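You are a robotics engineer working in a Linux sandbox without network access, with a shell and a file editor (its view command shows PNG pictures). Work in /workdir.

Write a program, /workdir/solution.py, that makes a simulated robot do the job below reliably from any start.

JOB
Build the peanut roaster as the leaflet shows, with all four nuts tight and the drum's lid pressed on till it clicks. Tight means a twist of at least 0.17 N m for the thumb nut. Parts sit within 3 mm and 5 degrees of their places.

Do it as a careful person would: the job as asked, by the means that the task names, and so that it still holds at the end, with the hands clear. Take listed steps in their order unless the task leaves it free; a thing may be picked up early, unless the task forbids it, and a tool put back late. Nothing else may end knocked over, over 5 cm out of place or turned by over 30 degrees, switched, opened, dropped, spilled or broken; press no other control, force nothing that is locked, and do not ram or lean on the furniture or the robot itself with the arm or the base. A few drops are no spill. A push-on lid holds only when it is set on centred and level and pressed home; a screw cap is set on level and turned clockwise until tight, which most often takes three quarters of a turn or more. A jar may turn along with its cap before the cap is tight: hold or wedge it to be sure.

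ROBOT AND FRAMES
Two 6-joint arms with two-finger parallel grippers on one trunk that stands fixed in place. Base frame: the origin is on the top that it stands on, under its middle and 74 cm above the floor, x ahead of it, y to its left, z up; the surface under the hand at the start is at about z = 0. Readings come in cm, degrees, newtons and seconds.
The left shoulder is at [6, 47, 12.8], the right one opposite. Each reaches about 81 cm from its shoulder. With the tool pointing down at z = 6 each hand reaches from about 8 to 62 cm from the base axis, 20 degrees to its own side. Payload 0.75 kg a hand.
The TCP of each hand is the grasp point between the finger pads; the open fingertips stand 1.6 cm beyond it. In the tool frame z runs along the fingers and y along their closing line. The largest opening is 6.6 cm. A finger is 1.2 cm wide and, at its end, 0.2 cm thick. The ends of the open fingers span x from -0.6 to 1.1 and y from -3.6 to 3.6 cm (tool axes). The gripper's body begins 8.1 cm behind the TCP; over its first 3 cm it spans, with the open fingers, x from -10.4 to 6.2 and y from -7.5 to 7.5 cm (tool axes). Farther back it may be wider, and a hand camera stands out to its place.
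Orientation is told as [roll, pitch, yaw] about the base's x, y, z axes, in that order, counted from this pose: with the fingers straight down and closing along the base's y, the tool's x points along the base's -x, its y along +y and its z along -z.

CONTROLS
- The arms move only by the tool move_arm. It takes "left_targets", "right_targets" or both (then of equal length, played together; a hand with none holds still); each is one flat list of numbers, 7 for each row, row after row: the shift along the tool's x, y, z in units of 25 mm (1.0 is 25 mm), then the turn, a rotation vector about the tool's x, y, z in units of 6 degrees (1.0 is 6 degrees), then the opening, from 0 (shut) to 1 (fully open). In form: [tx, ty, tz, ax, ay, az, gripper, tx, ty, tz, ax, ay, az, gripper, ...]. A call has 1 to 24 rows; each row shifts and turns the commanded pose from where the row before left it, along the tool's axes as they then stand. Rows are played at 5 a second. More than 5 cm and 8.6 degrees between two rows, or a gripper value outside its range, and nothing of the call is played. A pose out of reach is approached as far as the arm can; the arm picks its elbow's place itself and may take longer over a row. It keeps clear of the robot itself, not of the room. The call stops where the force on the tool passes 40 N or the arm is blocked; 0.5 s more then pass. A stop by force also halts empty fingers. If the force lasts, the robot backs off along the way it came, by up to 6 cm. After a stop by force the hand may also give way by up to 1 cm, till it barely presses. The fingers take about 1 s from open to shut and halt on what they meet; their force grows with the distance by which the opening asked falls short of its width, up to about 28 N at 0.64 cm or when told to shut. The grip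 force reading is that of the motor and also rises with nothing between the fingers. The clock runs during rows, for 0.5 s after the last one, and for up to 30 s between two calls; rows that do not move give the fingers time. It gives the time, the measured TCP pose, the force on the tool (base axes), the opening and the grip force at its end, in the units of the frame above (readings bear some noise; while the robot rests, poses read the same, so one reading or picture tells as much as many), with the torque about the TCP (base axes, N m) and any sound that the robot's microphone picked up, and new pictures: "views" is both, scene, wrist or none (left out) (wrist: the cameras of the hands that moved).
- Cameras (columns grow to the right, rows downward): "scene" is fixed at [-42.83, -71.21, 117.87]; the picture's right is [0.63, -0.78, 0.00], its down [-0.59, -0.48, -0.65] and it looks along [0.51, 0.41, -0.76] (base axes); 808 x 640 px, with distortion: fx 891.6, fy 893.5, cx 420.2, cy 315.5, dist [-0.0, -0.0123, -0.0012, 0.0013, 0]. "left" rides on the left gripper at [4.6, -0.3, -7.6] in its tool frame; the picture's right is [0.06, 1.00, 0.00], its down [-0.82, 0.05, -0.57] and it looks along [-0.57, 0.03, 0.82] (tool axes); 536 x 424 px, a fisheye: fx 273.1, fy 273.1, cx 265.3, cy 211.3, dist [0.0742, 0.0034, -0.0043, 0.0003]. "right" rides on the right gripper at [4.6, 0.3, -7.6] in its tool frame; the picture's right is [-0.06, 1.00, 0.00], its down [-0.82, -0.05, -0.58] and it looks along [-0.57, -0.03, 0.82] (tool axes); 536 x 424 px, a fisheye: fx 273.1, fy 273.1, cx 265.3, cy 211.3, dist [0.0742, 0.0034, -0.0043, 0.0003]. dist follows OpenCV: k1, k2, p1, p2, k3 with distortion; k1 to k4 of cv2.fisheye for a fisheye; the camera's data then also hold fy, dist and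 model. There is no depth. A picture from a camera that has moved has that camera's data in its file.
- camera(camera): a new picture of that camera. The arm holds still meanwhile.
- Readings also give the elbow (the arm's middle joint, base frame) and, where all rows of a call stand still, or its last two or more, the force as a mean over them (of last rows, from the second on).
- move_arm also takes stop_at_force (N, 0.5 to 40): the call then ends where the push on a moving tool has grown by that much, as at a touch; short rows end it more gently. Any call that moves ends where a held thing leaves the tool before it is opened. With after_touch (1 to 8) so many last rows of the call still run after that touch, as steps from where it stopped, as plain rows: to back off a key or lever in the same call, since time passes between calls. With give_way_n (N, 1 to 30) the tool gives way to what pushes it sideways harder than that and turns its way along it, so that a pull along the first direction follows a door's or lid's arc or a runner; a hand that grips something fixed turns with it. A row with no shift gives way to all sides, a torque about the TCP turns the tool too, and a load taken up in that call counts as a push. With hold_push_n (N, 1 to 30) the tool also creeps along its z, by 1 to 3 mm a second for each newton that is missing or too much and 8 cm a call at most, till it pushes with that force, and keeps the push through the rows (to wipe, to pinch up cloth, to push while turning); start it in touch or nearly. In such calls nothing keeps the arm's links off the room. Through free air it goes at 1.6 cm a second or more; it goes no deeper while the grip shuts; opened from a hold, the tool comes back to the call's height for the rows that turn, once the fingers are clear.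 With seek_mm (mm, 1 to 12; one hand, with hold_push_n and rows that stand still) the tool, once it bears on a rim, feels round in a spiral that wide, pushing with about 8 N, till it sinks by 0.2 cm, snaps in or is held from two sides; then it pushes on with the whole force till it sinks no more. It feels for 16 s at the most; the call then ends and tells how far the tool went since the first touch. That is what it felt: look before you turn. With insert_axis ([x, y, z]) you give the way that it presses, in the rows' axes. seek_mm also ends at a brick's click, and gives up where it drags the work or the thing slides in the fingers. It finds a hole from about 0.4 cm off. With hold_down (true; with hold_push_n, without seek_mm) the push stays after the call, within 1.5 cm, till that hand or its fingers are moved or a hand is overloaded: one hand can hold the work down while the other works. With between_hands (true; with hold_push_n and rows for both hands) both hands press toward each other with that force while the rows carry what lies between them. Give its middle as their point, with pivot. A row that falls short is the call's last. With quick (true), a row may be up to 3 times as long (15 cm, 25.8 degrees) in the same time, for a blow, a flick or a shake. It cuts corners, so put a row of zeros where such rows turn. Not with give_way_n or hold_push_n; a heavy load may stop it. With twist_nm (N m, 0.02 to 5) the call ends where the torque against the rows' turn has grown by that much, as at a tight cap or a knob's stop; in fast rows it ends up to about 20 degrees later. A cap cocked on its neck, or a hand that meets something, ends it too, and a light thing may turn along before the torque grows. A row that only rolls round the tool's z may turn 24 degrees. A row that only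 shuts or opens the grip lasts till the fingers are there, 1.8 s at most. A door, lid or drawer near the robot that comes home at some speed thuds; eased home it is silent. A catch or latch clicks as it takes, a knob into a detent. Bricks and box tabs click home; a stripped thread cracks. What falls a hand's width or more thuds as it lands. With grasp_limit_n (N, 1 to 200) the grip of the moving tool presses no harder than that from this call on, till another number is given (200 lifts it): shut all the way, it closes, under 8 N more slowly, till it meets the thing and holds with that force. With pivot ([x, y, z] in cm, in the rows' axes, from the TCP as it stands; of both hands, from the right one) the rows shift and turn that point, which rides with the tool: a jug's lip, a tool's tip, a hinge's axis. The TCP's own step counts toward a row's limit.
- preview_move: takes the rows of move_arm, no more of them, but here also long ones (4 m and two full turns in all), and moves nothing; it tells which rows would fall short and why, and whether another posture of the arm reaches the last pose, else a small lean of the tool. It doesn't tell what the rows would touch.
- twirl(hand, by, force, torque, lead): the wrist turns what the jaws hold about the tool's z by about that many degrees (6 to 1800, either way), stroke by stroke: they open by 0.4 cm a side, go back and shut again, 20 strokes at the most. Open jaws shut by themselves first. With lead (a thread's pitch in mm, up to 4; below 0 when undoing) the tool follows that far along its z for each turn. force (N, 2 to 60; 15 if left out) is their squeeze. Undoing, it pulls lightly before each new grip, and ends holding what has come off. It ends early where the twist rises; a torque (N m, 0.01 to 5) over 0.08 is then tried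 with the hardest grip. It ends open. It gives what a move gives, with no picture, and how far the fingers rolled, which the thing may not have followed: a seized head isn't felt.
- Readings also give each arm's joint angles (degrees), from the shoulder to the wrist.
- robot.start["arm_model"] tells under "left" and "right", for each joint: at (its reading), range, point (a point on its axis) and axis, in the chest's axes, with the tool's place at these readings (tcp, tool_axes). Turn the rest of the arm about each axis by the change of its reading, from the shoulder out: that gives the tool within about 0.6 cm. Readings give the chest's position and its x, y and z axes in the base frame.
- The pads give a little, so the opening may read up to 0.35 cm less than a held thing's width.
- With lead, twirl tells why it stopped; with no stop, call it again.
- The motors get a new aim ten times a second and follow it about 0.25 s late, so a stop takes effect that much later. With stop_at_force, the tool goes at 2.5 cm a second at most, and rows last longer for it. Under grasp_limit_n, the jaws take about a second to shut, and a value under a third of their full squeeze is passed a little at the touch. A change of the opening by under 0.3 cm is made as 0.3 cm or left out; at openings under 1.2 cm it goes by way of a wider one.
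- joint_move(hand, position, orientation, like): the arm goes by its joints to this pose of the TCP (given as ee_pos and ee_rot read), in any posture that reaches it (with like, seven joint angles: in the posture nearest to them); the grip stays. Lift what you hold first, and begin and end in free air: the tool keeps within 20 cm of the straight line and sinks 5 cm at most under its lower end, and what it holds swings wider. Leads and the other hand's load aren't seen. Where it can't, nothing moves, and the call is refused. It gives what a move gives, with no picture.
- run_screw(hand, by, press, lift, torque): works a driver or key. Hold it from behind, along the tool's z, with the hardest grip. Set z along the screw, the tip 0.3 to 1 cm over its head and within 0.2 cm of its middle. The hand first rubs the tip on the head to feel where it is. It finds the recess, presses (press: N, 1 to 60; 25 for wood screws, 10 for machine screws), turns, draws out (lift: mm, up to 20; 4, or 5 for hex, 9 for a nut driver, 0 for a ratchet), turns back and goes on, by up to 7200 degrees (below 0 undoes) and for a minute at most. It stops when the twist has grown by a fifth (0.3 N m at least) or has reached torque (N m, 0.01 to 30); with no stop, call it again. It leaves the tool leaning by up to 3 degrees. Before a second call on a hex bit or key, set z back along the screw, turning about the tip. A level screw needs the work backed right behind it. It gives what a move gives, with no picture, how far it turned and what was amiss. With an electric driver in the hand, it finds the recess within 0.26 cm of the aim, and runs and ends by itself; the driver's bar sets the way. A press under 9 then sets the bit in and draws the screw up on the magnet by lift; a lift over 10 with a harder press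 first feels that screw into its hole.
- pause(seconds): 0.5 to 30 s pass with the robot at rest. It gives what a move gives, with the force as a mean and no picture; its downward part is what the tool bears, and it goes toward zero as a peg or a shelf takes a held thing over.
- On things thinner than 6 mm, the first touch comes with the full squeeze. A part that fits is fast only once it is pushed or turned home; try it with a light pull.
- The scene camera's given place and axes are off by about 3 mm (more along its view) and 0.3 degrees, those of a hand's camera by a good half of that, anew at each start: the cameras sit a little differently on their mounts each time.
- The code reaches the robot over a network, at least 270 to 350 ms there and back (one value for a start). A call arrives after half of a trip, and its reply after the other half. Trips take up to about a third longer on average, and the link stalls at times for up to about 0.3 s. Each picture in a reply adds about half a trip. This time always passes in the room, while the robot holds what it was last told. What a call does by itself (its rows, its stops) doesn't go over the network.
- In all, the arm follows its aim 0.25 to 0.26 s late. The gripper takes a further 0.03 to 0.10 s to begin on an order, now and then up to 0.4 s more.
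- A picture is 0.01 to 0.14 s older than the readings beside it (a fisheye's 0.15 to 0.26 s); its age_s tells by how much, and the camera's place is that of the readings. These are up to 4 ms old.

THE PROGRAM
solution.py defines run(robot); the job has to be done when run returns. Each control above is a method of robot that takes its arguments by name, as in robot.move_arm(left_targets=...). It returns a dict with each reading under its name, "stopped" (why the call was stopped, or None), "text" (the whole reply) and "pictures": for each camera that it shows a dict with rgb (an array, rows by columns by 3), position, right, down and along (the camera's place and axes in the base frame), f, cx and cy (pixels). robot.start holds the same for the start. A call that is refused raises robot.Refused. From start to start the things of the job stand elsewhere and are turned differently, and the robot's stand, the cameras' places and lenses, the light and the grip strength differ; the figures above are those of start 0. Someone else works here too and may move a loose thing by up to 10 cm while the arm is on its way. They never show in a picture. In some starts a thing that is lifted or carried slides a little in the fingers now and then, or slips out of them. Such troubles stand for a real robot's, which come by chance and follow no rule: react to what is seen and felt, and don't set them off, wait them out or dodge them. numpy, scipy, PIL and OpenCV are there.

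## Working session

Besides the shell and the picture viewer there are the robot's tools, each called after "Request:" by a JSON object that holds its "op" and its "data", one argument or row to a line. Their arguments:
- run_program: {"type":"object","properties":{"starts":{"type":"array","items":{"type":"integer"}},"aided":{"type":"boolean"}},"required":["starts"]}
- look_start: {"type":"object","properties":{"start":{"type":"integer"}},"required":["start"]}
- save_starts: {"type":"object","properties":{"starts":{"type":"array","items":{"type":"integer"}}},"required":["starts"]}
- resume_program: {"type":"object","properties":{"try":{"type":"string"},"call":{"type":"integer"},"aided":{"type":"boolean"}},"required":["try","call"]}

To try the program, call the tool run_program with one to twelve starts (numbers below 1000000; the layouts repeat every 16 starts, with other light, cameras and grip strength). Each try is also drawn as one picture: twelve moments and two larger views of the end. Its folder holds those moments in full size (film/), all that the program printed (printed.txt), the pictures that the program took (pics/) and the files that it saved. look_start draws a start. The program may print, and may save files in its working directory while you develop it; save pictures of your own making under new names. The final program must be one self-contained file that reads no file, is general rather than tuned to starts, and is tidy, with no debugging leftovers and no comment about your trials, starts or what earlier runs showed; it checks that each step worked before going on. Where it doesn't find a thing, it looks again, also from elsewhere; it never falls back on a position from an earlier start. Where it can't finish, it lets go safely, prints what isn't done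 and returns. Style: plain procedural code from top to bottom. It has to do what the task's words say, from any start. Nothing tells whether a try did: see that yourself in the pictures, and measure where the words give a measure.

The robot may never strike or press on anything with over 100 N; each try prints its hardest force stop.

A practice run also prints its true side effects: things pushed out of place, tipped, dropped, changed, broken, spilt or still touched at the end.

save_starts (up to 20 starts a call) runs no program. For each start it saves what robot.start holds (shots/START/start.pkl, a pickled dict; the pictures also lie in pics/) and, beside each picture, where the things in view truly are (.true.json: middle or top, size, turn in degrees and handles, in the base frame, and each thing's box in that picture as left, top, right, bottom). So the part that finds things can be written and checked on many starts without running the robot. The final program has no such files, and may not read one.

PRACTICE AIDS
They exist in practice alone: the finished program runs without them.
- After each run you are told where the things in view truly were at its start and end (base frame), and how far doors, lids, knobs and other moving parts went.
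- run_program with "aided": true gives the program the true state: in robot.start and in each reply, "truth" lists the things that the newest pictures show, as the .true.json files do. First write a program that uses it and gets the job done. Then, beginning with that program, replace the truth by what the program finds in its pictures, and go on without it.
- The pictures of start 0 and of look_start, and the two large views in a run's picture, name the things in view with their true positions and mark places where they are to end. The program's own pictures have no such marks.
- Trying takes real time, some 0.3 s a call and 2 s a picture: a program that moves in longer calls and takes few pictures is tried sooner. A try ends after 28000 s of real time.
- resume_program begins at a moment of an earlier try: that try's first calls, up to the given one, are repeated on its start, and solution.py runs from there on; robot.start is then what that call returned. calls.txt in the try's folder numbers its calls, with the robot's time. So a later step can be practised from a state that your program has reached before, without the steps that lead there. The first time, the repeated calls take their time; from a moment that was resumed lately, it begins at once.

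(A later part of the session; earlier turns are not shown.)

Request:
{"op": "run_program", "data": {
  "starts": [0,1,2,3,4,5,6,7,8,9,10,11],
  "aided": true
}}

```text
start 0: the program ran to its end; ended at 59 s after 39 calls; force stops 0; side effects: none; picture: runs/007_start0/film.png
truly, at the start (base frame, cm): roaster base middle [31.5, -2.0, 4.1], turned -90.0 degrees; ash pan middle [32.7, 45.4, 1.7], turned 82.0 degrees; grate bar middle [35.3, -18.5, 1.0], turned -14.0 degrees; grate bar middle [26.4, -44.2, 2.0], turned 29.0 degrees; grate bar middle [23.8, -18.3, 1.0], turned -152.0 degrees; grate bar middle [20.4, -35.0, 1.0], turned -90.0 degrees; long side panel middle [42.0, -22.4, 3.6], turned 0.0 degrees; short end panel middle [43.0, -30.0, 3.6], turned 0.0 degrees; red bridge middle [28.5, -55.0, 3.0], turned 62.0 degrees; brass bearing middle [30.6, 13.9, 2.4], turned -4.0 degrees; long side panel middle [42.0, -26.2, 3.6], turned 0.0 degrees; short end panel middle [43.0, -33.8, 3.6], turned 0.0 degrees; red bridge middle [43.2, -40.5, 4.0], turned 106.0 degrees; brass bearing middle [35.2, 17.0, 2.4], turned -90.0 degrees; roasting drum middle [46.5, 26.9, 7.6], turned -90.0 degrees; thumb nut middle [25.9, 16.9, 1.8], turned 33.0 degrees
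truly, at the end (base frame, cm): roaster base middle [31.5, -2.0, 4.1], turned -90.0 degrees; ash pan middle [32.7, 45.4, 1.7], turned 82.0 degrees; grate bar middle [35.3, -18.5, 1.0], turned -14.0 degrees; grate bar middle [26.4, -44.2, 2.0], turned 29.0 degrees; grate bar middle [23.8, -18.3, 1.0], turned -152.0 degrees; grate bar middle [20.4, -35.0, 1.0], turned -90.0 degrees; long side panel middle [42.0, -22.4, 3.6], turned 0.0 degrees; short end panel middle [43.0, -30.0, 3.6], turned 0.0 degrees; red bridge middle [28.5, -55.0, 3.0], turned 62.0 degrees; brass bearing middle [30.6, 13.9, 2.4], turned -4.0 degrees; long side panel middle [42.0, -26.2, 3.6], turned 0.0 degrees; short end panel middle [43.0, -33.8, 3.6], turned 0.0 degrees; red bridge middle [43.2, -40.5, 4.0], turned 106.0 degrees; brass bearing middle [35.2, 17.0, 2.4], turned -90.0 degrees; roasting drum middle [46.5, 26.9, 7.6], turned -90.0 degrees; thumb nut middle [25.9, 16.9, 1.8], turned 33.0 degrees
real 96 cpu 2

start 1: the program ran to its end; ended at 61 s after 39 calls; force stops 0; side effects: none; picture: runs/007_start1/film.png
truly, at the start (base frame, cm): roaster base middle [30.6, 2.9, 4.1], turned -89.0 degrees; ash pan middle [36.0, 47.9, 1.9], turned -93.0 degrees; grate bar middle [23.7, -39.4, 2.0], turned -20.0 degrees; grate bar middle [27.4, -14.4, 1.7], turned 61.0 degrees; grate bar middle [15.3, -14.7, 1.0], turned -50.0 degrees; grate bar middle [19.9, -30.8, 1.2], turned -41.0 degrees; long side panel middle [42.0, -17.5, 3.6], turned 0.0 degrees; short end panel middle [43.0, -25.1, 3.6], turned 0.0 degrees; red bridge middle [33.7, -48.8, 3.0], turned 66.0 degrees; brass bearing middle [15.8, 25.4, 1.4], turned 145.0 degrees; long side panel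 middle [42.0, -21.3, 3.6], turned 0.0 degrees; short end panel middle [43.0, -28.9, 3.6], turned 0.0 degrees; red bridge middle [46.0, -34.3, 4.0], turned -96.0 degrees; brass bearing middle [35.2, 22.0, 2.4], turned -90.0 degrees; roasting drum middle [46.5, 31.9, 7.6], turned -90.0 degrees; thumb nut middle [19.4, 45.2, 0.8], turned -115.0 degrees
truly, at the end (base frame, cm): roaster base middle [30.6, 2.9, 4.1], turned -89.0 degrees; ash pan middle [36.0, 47.9, 1.9], turned -93.0 degrees; grate bar middle [23.7, -39.4, 2.0], turned -20.0 degrees; grate bar middle [27.4, -14.4, 1.7], turned 61.0 degrees; grate bar middle [15.3, -14.7, 1.0], turned -50.0 degrees; grate bar middle [19.9, -30.8, 1.2], turned -41.0 degrees; long side panel middle [42.0, -17.5, 3.6], turned 0.0 degrees; short end panel middle [43.0, -25.1, 3.6], turned 0.0 degrees; red bridge middle [33.7, -48.8, 3.0], turned 66.0 degrees; brass bearing middle [15.8, 25.4, 1.4], turned 145.0 degrees; long side panel middle [42.0, -21.3, 3.6], turned 0.0 degrees; short end panel middle [43.0, -28.9, 3.6], turned 0.0 degrees; red bridge middle [46.0, -34.3, 4.0], turned -96.0 degrees; brass bearing middle [35.2, 22.0, 2.4], turned -90.0 degrees; roasting drum middle [46.5, 31.9, 7.6], turned -90.0 degrees; thumb nut middle [19.4, 45.2, 0.8], turned -115.0 degrees
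real 100 cpu 2

start 2: the program ran to its end; ended at 59 s after 39 calls; force stops 0; side effects: none; picture: runs/007_start2/film.png
truly, at the start (base frame, cm): roaster base middle [30.8, 3.0, 4.1], turned -89.0 degrees; ash pan middle [35.6, 36.9, 2.0], turned 96.0 degrees; grate bar middle [44.2, -39.0, 2.0], turned 166.0 degrees; grate bar middle [33.4, -37.5, 2.0], turned 97.0 degrees; grate bar middle [22.2, -11.1, 1.0], turned -164.0 degrees; grate bar middle [16.8, -23.9, 1.0], turned -47.0 degrees; long side panel middle [42.0, -17.3, 3.6], turned 0.0 degrees; short end panel middle [43.0, -25.0, 3.6], turned 0.0 degrees; red bridge middle [26.3, -30.5, 4.0], turned -17.0 degrees; brass bearing middle [42.8, 11.3, 1.4], turned 33.0 degrees; long side panel middle [42.0, -21.2, 3.6], turned 0.0 degrees; short end panel middle [43.0, -28.8, 3.6], turned 0.0 degrees; red bridge middle [51.6, -47.2, 0.9], turned 88.0 degrees; brass bearing middle [35.2, 22.0, 2.4], turned -90.0 degrees; roasting drum middle [46.5, 31.9, 7.6], turned -90.0 degrees; thumb nut middle [32.1, 17.9, 1.8], turned 63.0 degrees
truly, at the end (base frame, cm): roaster base middle [30.8, 3.0, 4.1], turned -89.0 degrees; ash pan middle [35.6, 36.9, 2.0], turned 96.0 degrees; grate bar middle [44.2, -39.0, 2.0], turned 166.0 degrees; grate bar middle [33.4, -37.5, 2.0], turned 97.0 degrees; grate bar middle [22.2, -11.1, 1.0], turned -164.0 degrees; grate bar middle [16.8, -23.9, 1.0], turned -47.0 degrees; long side panel middle [42.0, -17.3, 3.6], turned 0.0 degrees; short end panel middle [43.0, -25.0, 3.6], turned 0.0 degrees; red bridge middle [26.3, -30.5, 4.0], turned -17.0 degrees; brass bearing middle [42.8, 11.3, 1.4], turned 33.0 degrees; long side panel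 middle [42.0, -21.2, 3.6], turned 0.0 degrees; short end panel middle [43.0, -28.8, 3.6], turned 0.0 degrees; red bridge middle [51.6, -47.2, 0.9], turned 88.0 degrees; brass bearing middle [35.2, 22.0, 2.4], turned -90.0 degrees; roasting drum middle [46.5, 31.9, 7.6], turned -90.0 degrees; thumb nut middle [32.1, 17.9, 1.8], turned 63.0 degrees
real 102 cpu 1

start 3: the program ran to its end; ended at 59 s after 39 calls; force stops 0; side effects: none; picture: runs/007_start3/film.png
truly, at the start (base frame, cm): roaster base middle [30.0, -2.1, 4.1], turned -89.0 degrees; ash pan middle [28.9, 45.8, 1.7], turned 118.0 degrees; grate bar middle [26.3, -19.4, 0.4], turned -178.0 degrees; grate bar middle [16.7, -4.8, 1.0], turned -130.0 degrees; grate bar middle [27.2, -40.2, 2.0], turned 125.0 degrees; grate bar middle [26.1, -16.0, 1.0], turned 1.0 degrees; long side panel middle [42.0, -22.4, 3.6], turned 0.0 degrees; short end panel middle [43.0, -30.0, 3.6], turned 0.0 degrees; red bridge middle [37.8, -59.7, 3.0], turned 23.0 degrees; brass bearing middle [19.6, 32.5, 1.9], turned -89.0 degrees; long side panel middle [42.0, -26.2, 3.6], turned 0.0 degrees; short end panel middle [43.0, -33.8, 3.6], turned 0.0 degrees; red bridge middle [46.3, -42.2, 4.0], turned 121.0 degrees; brass bearing middle [35.2, 17.0, 2.4], turned -90.0 degrees; roasting drum middle [46.5, 26.9, 7.6], turned -90.0 degrees; thumb nut middle [26.0, 11.0, 1.0], turned 121.0 degrees
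truly, at the end (base frame, cm): roaster base middle [30.0, -2.1, 4.1], turned -89.0 degrees; ash pan middle [28.9, 45.8, 1.7], turned 118.0 degrees; grate bar middle [26.3, -19.4, 0.4], turned -178.0 degrees; grate bar middle [16.7, -4.8, 1.0], turned -130.0 degrees; grate bar middle [27.2, -40.2, 2.0], turned 125.0 degrees; grate bar middle [26.1, -16.0, 1.0], turned 1.0 degrees; long side panel middle [42.0, -22.4, 3.6], turned 0.0 degrees; short end panel middle [43.0, -30.0, 3.6], turned 0.0 degrees; red bridge middle [37.8, -59.7, 3.0], turned 23.0 degrees; brass bearing middle [19.6, 32.5, 1.9], turned -89.0 degrees; long side panel middle [42.0, -26.2, 3.6], turned 0.0 degrees; short end panel middle [43.0, -33.8, 3.6], turned 0.0 degrees; red bridge middle [46.3, -42.2, 4.0], turned 121.0 degrees; brass bearing middle [35.2, 17.0, 2.4], turned -90.0 degrees; roasting drum middle [46.5, 26.9, 7.6], turned -90.0 degrees; thumb nut middle [26.0, 11.0, 1.0], turned 121.0 degrees
real 100 cpu 2

start 4: the program ran to its end; ended at 64 s after 39 calls; force stops 0; side effects: none; picture: runs/007_start4/film.png
truly, at the start (base frame, cm): roaster base middle [32.2, 0.3, 4.1], turned -87.0 degrees; ash pan middle [35.2, 38.8, 2.0], turned -90.0 degrees; grate bar middle [26.5, -40.2, 2.0], turned 35.0 degrees; grate bar middle [19.0, -23.6, 1.6], turned -137.0 degrees; grate bar middle [47.9, -47.2, 1.0], turned 164.0 degrees; grate bar middle [18.2, -13.5, 1.0], turned 6.0 degrees; long side panel middle [42.0, -17.4, 3.6], turned 0.0 degrees; short end panel middle [43.0, -25.0, 3.6], turned 0.0 degrees; red bridge middle [39.7, -33.7, 4.0], turned -85.0 degrees; brass bearing middle [18.9, 37.4, 1.4], turned 88.0 degrees; long side panel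 middle [42.0, -21.2, 3.6], turned 0.0 degrees; short end panel middle [43.0, -28.8, 3.6], turned 0.0 degrees; red bridge middle [48.5, -38.1, 4.0], turned -94.0 degrees; brass bearing middle [35.2, 22.0, 2.4], turned -90.0 degrees; roasting drum middle [46.5, 31.9, 7.6], turned -90.0 degrees; thumb nut middle [34.1, 50.5, 0.8], turned -9.0 degrees
truly, at the end (base frame, cm): roaster base middle [32.2, 0.3, 4.1], turned -87.0 degrees; ash pan middle [35.2, 38.8, 2.0], turned -90.0 degrees; grate bar middle [26.5, -40.2, 2.0], turned 35.0 degrees; grate bar middle [19.0, -23.6, 1.6], turned -137.0 degrees; grate bar middle [47.9, -47.2, 1.0], turned 164.0 degrees; grate bar middle [18.2, -13.5, 1.0], turned 6.0 degrees; long side panel middle [42.0, -17.4, 3.6], turned 0.0 degrees; short end panel middle [43.0, -25.0, 3.6], turned 0.0 degrees; red bridge middle [39.7, -33.7, 4.0], turned -85.0 degrees; brass bearing middle [18.9, 37.4, 1.4], turned 88.0 degrees; long side panel middle [42.0, -21.2, 3.6], turned 0.0 degrees; short end panel middle [43.0, -28.8, 3.6], turned 0.0 degrees; red bridge middle [48.5, -38.1, 4.0], turned -94.0 degrees; brass bearing middle [35.2, 22.0, 2.4], turned -90.0 degrees; roasting drum middle [46.5, 31.9, 7.6], turned -90.0 degrees; thumb nut middle [34.1, 50.5, 0.8], turned -9.0 degrees
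real 109 cpu 2

start 5: the program ran to its end; ended at 61 s after 39 calls; force stops 0; side effects: none; picture: runs/007_start5/film.png
truly, at the start (base frame, cm): roaster base middle [31.5, 4.3, 4.1], turned -88.0 degrees; ash pan middle [35.2, 40.0, 2.0], turned -92.0 degrees; grate bar middle [21.7, -36.1, 2.1], turned -113.0 degrees; grate bar middle [16.3, -25.0, 1.0], turned 94.0 degrees; grate bar middle [26.4, -12.3, 1.0], turned 144.0 degrees; grate bar middle [49.4, -44.9, 1.0], turned 17.0 degrees; long side panel middle [41.0, -17.9, 3.6], turned 2.0 degrees; short end panel middle [42.2, -25.4, 3.6], turned 2.0 degrees; red bridge middle [42.0, -34.7, 4.0], turned -88.0 degrees; brass bearing middle [23.8, 52.3, 1.4], turned 72.0 degrees; long side panel middle [41.1, -21.7, 3.6], turned 2.0 degrees; short end panel middle [42.3, -29.2, 3.6], turned 2.0 degrees; red bridge middle [32.4, -38.2, 4.0], turned -177.0 degrees; brass bearing middle [34.6, 23.2, 2.4], turned -92.0 degrees; roasting drum middle [46.2, 32.7, 7.6], turned -92.0 degrees; thumb nut middle [29.0, 27.1, 1.8], turned -158.0 degrees
truly, at the end (base frame, cm): roaster base middle [31.5, 4.3, 4.1], turned -88.0 degrees; ash pan middle [35.2, 40.0, 2.0], turned -92.0 degrees; grate bar middle [21.7, -36.1, 2.1], turned -113.0 degrees; grate bar middle [16.3, -25.0, 1.0], turned 94.0 degrees; grate bar middle [26.4, -12.3, 1.0], turned 144.0 degrees; grate bar middle [49.4, -44.9, 1.0], turned 17.0 degrees; long side panel middle [41.0, -17.9, 3.6], turned 2.0 degrees; short end panel middle [42.2, -25.4, 3.6], turned 2.0 degrees; red bridge middle [42.0, -34.7, 4.0], turned -88.0 degrees; brass bearing middle [23.8, 52.3, 1.4], turned 72.0 degrees; long side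 panel middle [41.1, -21.7, 3.6], turned 2.0 degrees; short end panel middle [42.3, -29.2, 3.6], turned 2.0 degrees; red bridge middle [32.4, -38.2, 4.0], turned -177.0 degrees; brass bearing middle [34.6, 23.2, 2.4], turned -92.0 degrees; roasting drum middle [46.2, 32.7, 7.6], turned -92.0 degrees; thumb nut middle [29.0, 27.1, 1.8], turned -158.0 degrees
real 100 cpu 1

start 6: the program ran to its end; ended at 57 s after 39 calls; force stops 0; side effects: none; picture: runs/007_start6/film.png
truly, at the start (base frame, cm): roaster base middle [31.5, 3.0, 4.1], turned -90.0 degrees; ash pan middle [35.2, 38.8, 2.0], turned -90.0 degrees; grate bar middle [26.8, -13.1, 1.3], turned 141.0 degrees; grate bar middle [45.2, -47.3, 1.0], turned -42.0 degrees; grate bar middle [30.3, -37.5, 2.0], turned 83.0 degrees; grate bar middle [26.7, -29.7, 2.0], turned 0.0 degrees; long side panel middle [42.0, -17.4, 3.6], turned 0.0 degrees; short end panel middle [43.0, -25.1, 3.6], turned 0.0 degrees; red bridge middle [42.5, -34.3, 4.0], turned -90.0 degrees; brass bearing middle [43.8, 11.8, 1.4], turned -20.0 degrees; long side panel middle [42.0, -21.2, 3.6], turned 0.0 degrees; short end panel middle [43.0, -28.9, 3.6], turned 0.0 degrees; red bridge middle [42.5, -39.9, 4.0], turned -90.0 degrees; brass bearing middle [35.2, 22.0, 2.4], turned -90.0 degrees; roasting drum middle [56.7, 36.6, 5.6], turned 18.0 degrees; thumb nut middle [16.5, 31.5, 0.8], turned 176.0 degrees
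truly, at the end (base frame, cm): roaster base middle [31.5, 3.0, 4.1], turned -90.0 degrees; ash pan middle [35.2, 38.8, 2.0], turned -90.0 degrees; grate bar middle [26.8, -13.1, 1.3], turned 141.0 degrees; grate bar middle [45.2, -47.3, 1.0], turned -42.0 degrees; grate bar middle [30.3, -37.5, 2.0], turned 83.0 degrees; grate bar middle [26.7, -29.7, 2.0], turned 0.0 degrees; long side panel middle [42.0, -17.4, 3.6], turned 0.0 degrees; short end panel middle [43.0, -25.1, 3.6], turned 0.0 degrees; red bridge middle [42.5, -34.3, 4.0], turned -90.0 degrees; brass bearing middle [43.8, 11.8, 1.4], turned -20.0 degrees; long side panel middle [42.0, -21.2, 3.6], turned 0.0 degrees; short end panel middle [43.0, -28.9, 3.6], turned 0.0 degrees; red bridge middle [42.5, -39.9, 4.0], turned -90.0 degrees; brass bearing middle [35.2, 22.0, 2.4], turned -90.0 degrees; roasting drum middle [56.7, 36.6, 5.6], turned 18.0 degrees; thumb nut middle [16.5, 31.5, 0.8], turned 176.0 degrees
real 99 cpu 2

start 7: the program ran to its end; ended at 61 s after 39 calls; force stops 0; side effects: none; picture: runs/007_start7/film.png
truly, at the start (base frame, cm): roaster base middle [35.1, 1.0, 4.1], turned -93.0 degrees; ash pan middle [35.2, 38.8, 2.0], turned -90.0 degrees; grate bar middle [17.1, -21.8, 0.4], turned 98.0 degrees; grate bar middle [22.4, -37.1, 2.0], turned 30.0 degrees; grate bar middle [19.0, -11.8, 1.0], turned -165.0 degrees; grate bar middle [23.9, -29.5, 2.0], turned -12.0 degrees; long side panel middle [41.4, -20.7, 3.6], turned -12.0 degrees; short end panel middle [40.8, -28.4, 3.6], turned -12.0 degrees; red bridge middle [45.3, -38.3, 4.0], turned -110.0 degrees; brass bearing middle [18.8, 37.9, 1.4], turned 145.0 degrees; long side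 panel middle [40.6, -24.4, 3.6], turned -12.0 degrees; short end panel middle [40.0, -32.1, 3.6], turned -12.0 degrees; red bridge middle [40.2, -45.4, 4.0], turned 103.0 degrees; brass bearing middle [35.2, 22.0, 2.4], turned -90.0 degrees; roasting drum middle [51.7, 40.6, 5.2], turned 114.0 degrees; thumb nut middle [25.8, 21.2, 1.8], turned 150.0 degrees
truly, at the end (base frame, cm): roaster base middle [35.1, 1.0, 4.1], turned -93.0 degrees; ash pan middle [35.2, 38.8, 2.0], turned -90.0 degrees; grate bar middle [17.1, -21.8, 0.4], turned 98.0 degrees; grate bar middle [22.4, -37.1, 2.0], turned 30.0 degrees; grate bar middle [19.0, -11.8, 1.0], turned -165.0 degrees; grate bar middle [23.9, -29.5, 2.0], turned -12.0 degrees; long side panel middle [41.4, -20.7, 3.6], turned -12.0 degrees; short end panel middle [40.8, -28.4, 3.6], turned -12.0 degrees; red bridge middle [45.3, -38.3, 4.0], turned -110.0 degrees; brass bearing middle [18.8, 37.9, 1.4], turned 145.0 degrees; long side panel middle [40.6, -24.4, 3.6], turned -12.0 degrees; short end panel middle [40.0, -32.1, 3.6], turned -12.0 degrees; red bridge middle [40.2, -45.4, 4.0], turned 103.0 degrees; brass bearing middle [35.2, 22.0, 2.4], turned -90.0 degrees; roasting drum middle [51.7, 40.6, 5.2], turned 114.0 degrees; thumb nut middle [25.8, 21.2, 1.8], turned 150.0 degrees
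real 97 cpu 2

start 8: the program ran to its end; ended at 61 s after 39 calls; force stops 0; side effects: none; picture: runs/007_start8/film.png
truly, at the start (base frame, cm): roaster base middle [31.5, 3.0, 4.1], turned -90.0 degrees; ash pan middle [35.2, 38.8, 2.0], turned -90.0 degrees; grate bar middle [19.0, -17.9, 0.4], turned -89.0 degrees; grate bar middle [16.1, -22.6, 1.0], turned 82.0 degrees; grate bar middle [30.9, -10.3, 1.0], turned -2.0 degrees; grate bar middle [25.9, -28.7, 2.0], turned -2.0 degrees; long side panel middle [41.6, -16.9, 3.6], turned -2.0 degrees; short end panel middle [42.4, -24.6, 3.6], turned -2.0 degrees; red bridge middle [32.5, -48.6, 3.0], turned -76.0 degrees; brass bearing middle [27.2, 50.0, 1.1], turned 2.0 degrees; long side panel middle [41.5, -20.7, 3.6], turned -2.0 degrees; short end panel middle [42.2, -28.4, 3.6], turned -2.0 degrees; red bridge middle [24.3, -34.9, 4.0], turned 104.0 degrees; brass bearing middle [35.2, 22.0, 2.4], turned -90.0 degrees; roasting drum middle [46.5, 31.9, 7.6], turned -90.0 degrees; thumb nut middle [33.2, 50.1, 0.8], turned -5.0 degrees
truly, at the end (base frame, cm): roaster base middle [31.5, 3.0, 4.1], turned -90.0 degrees; ash pan middle [35.2, 38.8, 2.0], turned -90.0 degrees; grate bar middle [19.0, -17.9, 0.4], turned -89.0 degrees; grate bar middle [16.1, -22.6, 1.0], turned 82.0 degrees; grate bar middle [30.9, -10.3, 1.0], turned -2.0 degrees; grate bar middle [25.9, -28.7, 2.0], turned -2.0 degrees; long side panel middle [41.6, -16.9, 3.6], turned -2.0 degrees; short end panel middle [42.4, -24.6, 3.6], turned -2.0 degrees; red bridge middle [32.5, -48.6, 3.0], turned -76.0 degrees; brass bearing middle [27.2, 50.0, 1.1], turned 2.0 degrees; long side panel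 middle [41.5, -20.7, 3.6], turned -2.0 degrees; short end panel middle [42.2, -28.4, 3.6], turned -2.0 degrees; red bridge middle [24.3, -34.9, 4.0], turned 104.0 degrees; brass bearing middle [35.2, 22.0, 2.4], turned -90.0 degrees; roasting drum middle [46.5, 31.9, 7.6], turned -90.0 degrees; thumb nut middle [33.2, 50.1, 0.8], turned -5.0 degrees
real 100 cpu 2

start 9: the program ran to its end; ended at 62 s after 39 calls; force stops 0; side effects: none; picture: runs/007_start9/film.png
truly, at the start (base frame, cm): roaster base middle [30.2, 0.3, 4.1], turned -95.0 degrees; ash pan middle [33.1, 43.2, 2.0], turned 78.0 degrees; grate bar middle [17.8, -0.3, 1.0], turned 75.0 degrees; grate bar middle [42.1, 6.5, 1.0], turned -75.0 degrees; grate bar middle [18.5, -22.0, 1.6], turned -148.0 degrees; grate bar middle [23.0, -41.2, 2.0], turned -165.0 degrees; long side panel middle [42.1, -22.6, 3.6], turned -9.0 degrees; short end panel middle [41.9, -30.2, 3.6], turned -9.0 degrees; red bridge middle [39.9, -39.3, 4.0], turned -99.0 degrees; brass bearing middle [38.7, 17.7, 2.4], turned -146.0 degrees; long side panel middle [41.5, -26.3, 3.6], turned -9.0 degrees; short end panel middle [41.3, -34.0, 3.6], turned -9.0 degrees; red bridge middle [36.9, -45.4, 4.0], turned 99.0 degrees; brass bearing middle [35.3, 21.9, 2.4], turned -89.0 degrees; roasting drum middle [55.8, 42.9, 4.2], turned 117.0 degrees; thumb nut middle [19.5, 46.0, 1.0], turned 4.0 degrees
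truly, at the end (base frame, cm): roaster base middle [30.2, 0.3, 4.1], turned -95.0 degrees; ash pan middle [33.1, 43.2, 2.0], turned 78.0 degrees; grate bar middle [17.8, -0.3, 1.0], turned 75.0 degrees; grate bar middle [42.1, 6.5, 1.0], turned -75.0 degrees; grate bar middle [18.5, -22.0, 1.6], turned -148.0 degrees; grate bar middle [23.0, -41.2, 2.0], turned -165.0 degrees; long side panel middle [42.1, -22.6, 3.6], turned -9.0 degrees; short end panel middle [41.9, -30.2, 3.6], turned -9.0 degrees; red bridge middle [39.9, -39.3, 4.0], turned -99.0 degrees; brass bearing middle [38.7, 17.7, 2.4], turned -146.0 degrees; long side panel middle [41.5, -26.3, 3.6], turned -9.0 degrees; short end panel middle [41.3, -34.0, 3.6], turned -9.0 degrees; red bridge middle [36.9, -45.4, 4.0], turned 99.0 degrees; brass bearing middle [35.3, 21.9, 2.4], turned -89.0 degrees; roasting drum middle [55.8, 42.9, 4.2], turned 117.0 degrees; thumb nut middle [19.5, 46.0, 1.0], turned 4.0 degrees
real 106 cpu 2

start 10: the program ran to its end; ended at 59 s after 39 calls; force stops 0; side effects: none; picture: runs/007_start10/film.png
truly, at the start (base frame, cm): roaster base middle [31.5, 3.0, 4.1], turned -90.0 degrees; ash pan middle [31.5, 40.6, 2.0], turned -94.0 degrees; grate bar middle [45.5, 4.0, 1.0], turned 127.0 degrees; grate bar middle [19.7, -21.8, 1.7], turned 142.0 degrees; grate bar middle [39.2, -44.6, 1.7], turned -79.0 degrees; grate bar middle [18.5, -6.7, 1.0], turned -137.0 degrees; long side panel middle [42.2, -17.5, 3.6], turned 0.0 degrees; short end panel middle [43.2, -25.1, 3.6], turned 0.0 degrees; red bridge middle [58.8, -32.7, 3.0], turned 128.0 degrees; brass bearing middle [31.7, 51.5, 1.4], turned 61.0 degrees; long side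 panel middle [42.2, -21.3, 3.6], turned 0.0 degrees; short end panel middle [43.2, -28.9, 3.6], turned 0.0 degrees; red bridge middle [29.2, -42.6, 4.0], turned -174.0 degrees; brass bearing middle [35.2, 22.0, 2.4], turned -90.0 degrees; roasting drum middle [57.6, 35.7, 5.6], turned 16.0 degrees; thumb nut middle [24.2, 28.7, 1.8], turned -5.0 degrees
truly, at the end (base frame, cm): roaster base middle [31.5, 3.0, 4.1], turned -90.0 degrees; ash pan middle [31.5, 40.6, 2.0], turned -94.0 degrees; grate bar middle [45.5, 4.0, 1.0], turned 127.0 degrees; grate bar middle [19.7, -21.8, 1.7], turned 142.0 degrees; grate bar middle [39.2, -44.6, 1.7], turned -79.0 degrees; grate bar middle [18.5, -6.7, 1.0], turned -137.0 degrees; long side panel middle [42.2, -17.5, 3.6], turned 0.0 degrees; short end panel middle [43.2, -25.1, 3.6], turned 0.0 degrees; red bridge middle [58.8, -32.7, 3.0], turned 128.0 degrees; brass bearing middle [31.7, 51.5, 1.4], turned 61.0 degrees; long side panel middle [42.2, -21.3, 3.6], turned 0.0 degrees; short end panel middle [43.2, -28.9, 3.6], turned 0.0 degrees; red bridge middle [29.2, -42.6, 4.0], turned -174.0 degrees; brass bearing middle [35.2, 22.0, 2.4], turned -90.0 degrees; roasting drum middle [57.6, 35.7, 5.6], turned 16.0 degrees; thumb nut middle [24.2, 28.7, 1.8], turned -5.0 degrees
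real 97 cpu 2

start 11: the program ran to its end; ended at 63 s after 39 calls; force stops 0; side effects: none; picture: runs/007_start11/film.png
truly, at the start (base frame, cm): roaster base middle [32.7, -1.0, 4.1], turned -92.0 degrees; ash pan middle [34.7, 45.3, 1.8], turned 54.0 degrees; grate bar middle [43.5, -6.3, 1.0], turned -88.0 degrees; grate bar middle [16.1, -24.9, 1.0], turned 143.0 degrees; grate bar middle [52.6, -38.7, 1.7], turned -152.0 degrees; grate bar middle [22.6, -40.8, 2.0], turned 110.0 degrees; long side panel middle [42.0, -22.5, 3.6], turned 0.0 degrees; short end panel middle [43.0, -30.1, 3.6], turned 0.0 degrees; red bridge middle [33.0, -39.3, 4.0], turned -78.0 degrees; brass bearing middle [45.5, 5.2, 1.4], turned 142.0 degrees; long side panel middle [42.0, -26.3, 3.6], turned 0.0 degrees; short end panel middle [43.0, -33.9, 3.6], turned 0.0 degrees; red bridge middle [36.2, -47.5, 4.0], turned 56.0 degrees; brass bearing middle [35.4, 17.9, 2.4], turned -89.0 degrees; roasting drum middle [58.2, 39.2, 4.2], turned 87.0 degrees; thumb nut middle [19.5, 37.0, 1.1], turned 59.0 degrees
truly, at the end (base frame, cm): roaster base middle [32.7, -1.0, 4.1], turned -92.0 degrees; ash pan middle [34.7, 45.3, 1.8], turned 54.0 degrees; grate bar middle [43.5, -6.3, 1.0], turned -88.0 degrees; grate bar middle [16.1, -24.9, 1.0], turned 143.0 degrees; grate bar middle [52.6, -38.7, 1.7], turned -152.0 degrees; grate bar middle [22.6, -40.8, 2.0], turned 110.0 degrees; long side panel middle [42.0, -22.5, 3.6], turned 0.0 degrees; short end panel middle [43.0, -30.1, 3.6], turned 0.0 degrees; red bridge middle [33.0, -39.3, 4.0], turned -78.0 degrees; brass bearing middle [45.5, 5.2, 1.4], turned 142.0 degrees; long side panel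 middle [42.0, -26.3, 3.6], turned 0.0 degrees; short end panel middle [43.0, -33.9, 3.6], turned 0.0 degrees; red bridge middle [36.2, -47.5, 4.0], turned 56.0 degrees; brass bearing middle [35.4, 17.9, 2.4], turned -89.0 degrees; roasting drum middle [58.2, 39.2, 4.2], turned 87.0 degrees; thumb nut middle [19.5, 37.0, 1.1], turned 59.0 degrees
real 98 cpu 2
```

```bash
cd /workdir && ls && ls src dev runs && wc -l src/* dev/*.py
```

```text
dev
pics
runs
shots
solution.py
src
start0
viz
dev:
build.sh
design.py
e1.py
e2.py
e3.py
e4.py
e5.py
explib.py
k1.py
k2.py
k3.py
k4.py
k5.py
k6.py
logwrap.py
m_base.py
m_common.py
m_finger.py
m_parts.py
meas.py
off.py
util.py
xlib.py

runs:
002_start1
003_start0
004_start0
005_start0
005_start2
005_start4
005_start5
006_start0
006_start13
006_start3
006_start6
006_start7
006_start9
007_start0
007_start1
007_start10
007_start11
007_start2
007_start3
007_start4
007_start5
007_start6
007_start7
007_start8
007_start9

src:
a_geom.py
b_models.py
c_kin.py
d_see.py
e_move.py
  208 src/a_geom.py
   92 src/b_models.py
   78 src/c_kin.py
  124 src/d_see.py
  115 src/e_move.py
   47 dev/design.py
   25 dev/e1.py
   49 dev/e2.py
   44 dev/e3.py
   33 dev/e4.py
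   14 dev/e5.py
   74 dev/explib.py
   16 dev/k1.py
   22 dev/k2.py
   17 dev/k3.py
   35 dev/k4.py
   18 dev/k5.py
   21 dev/k6.py
   35 dev/logwrap.py
   20 dev/m_base.py
    9 dev/m_common.py
   36 dev/m_finger.py
   51 dev/m_parts.py
  107 dev/meas.py
   29 dev/off.py
   22 dev/util.py
   60 dev/xlib.py
 1401 total
```

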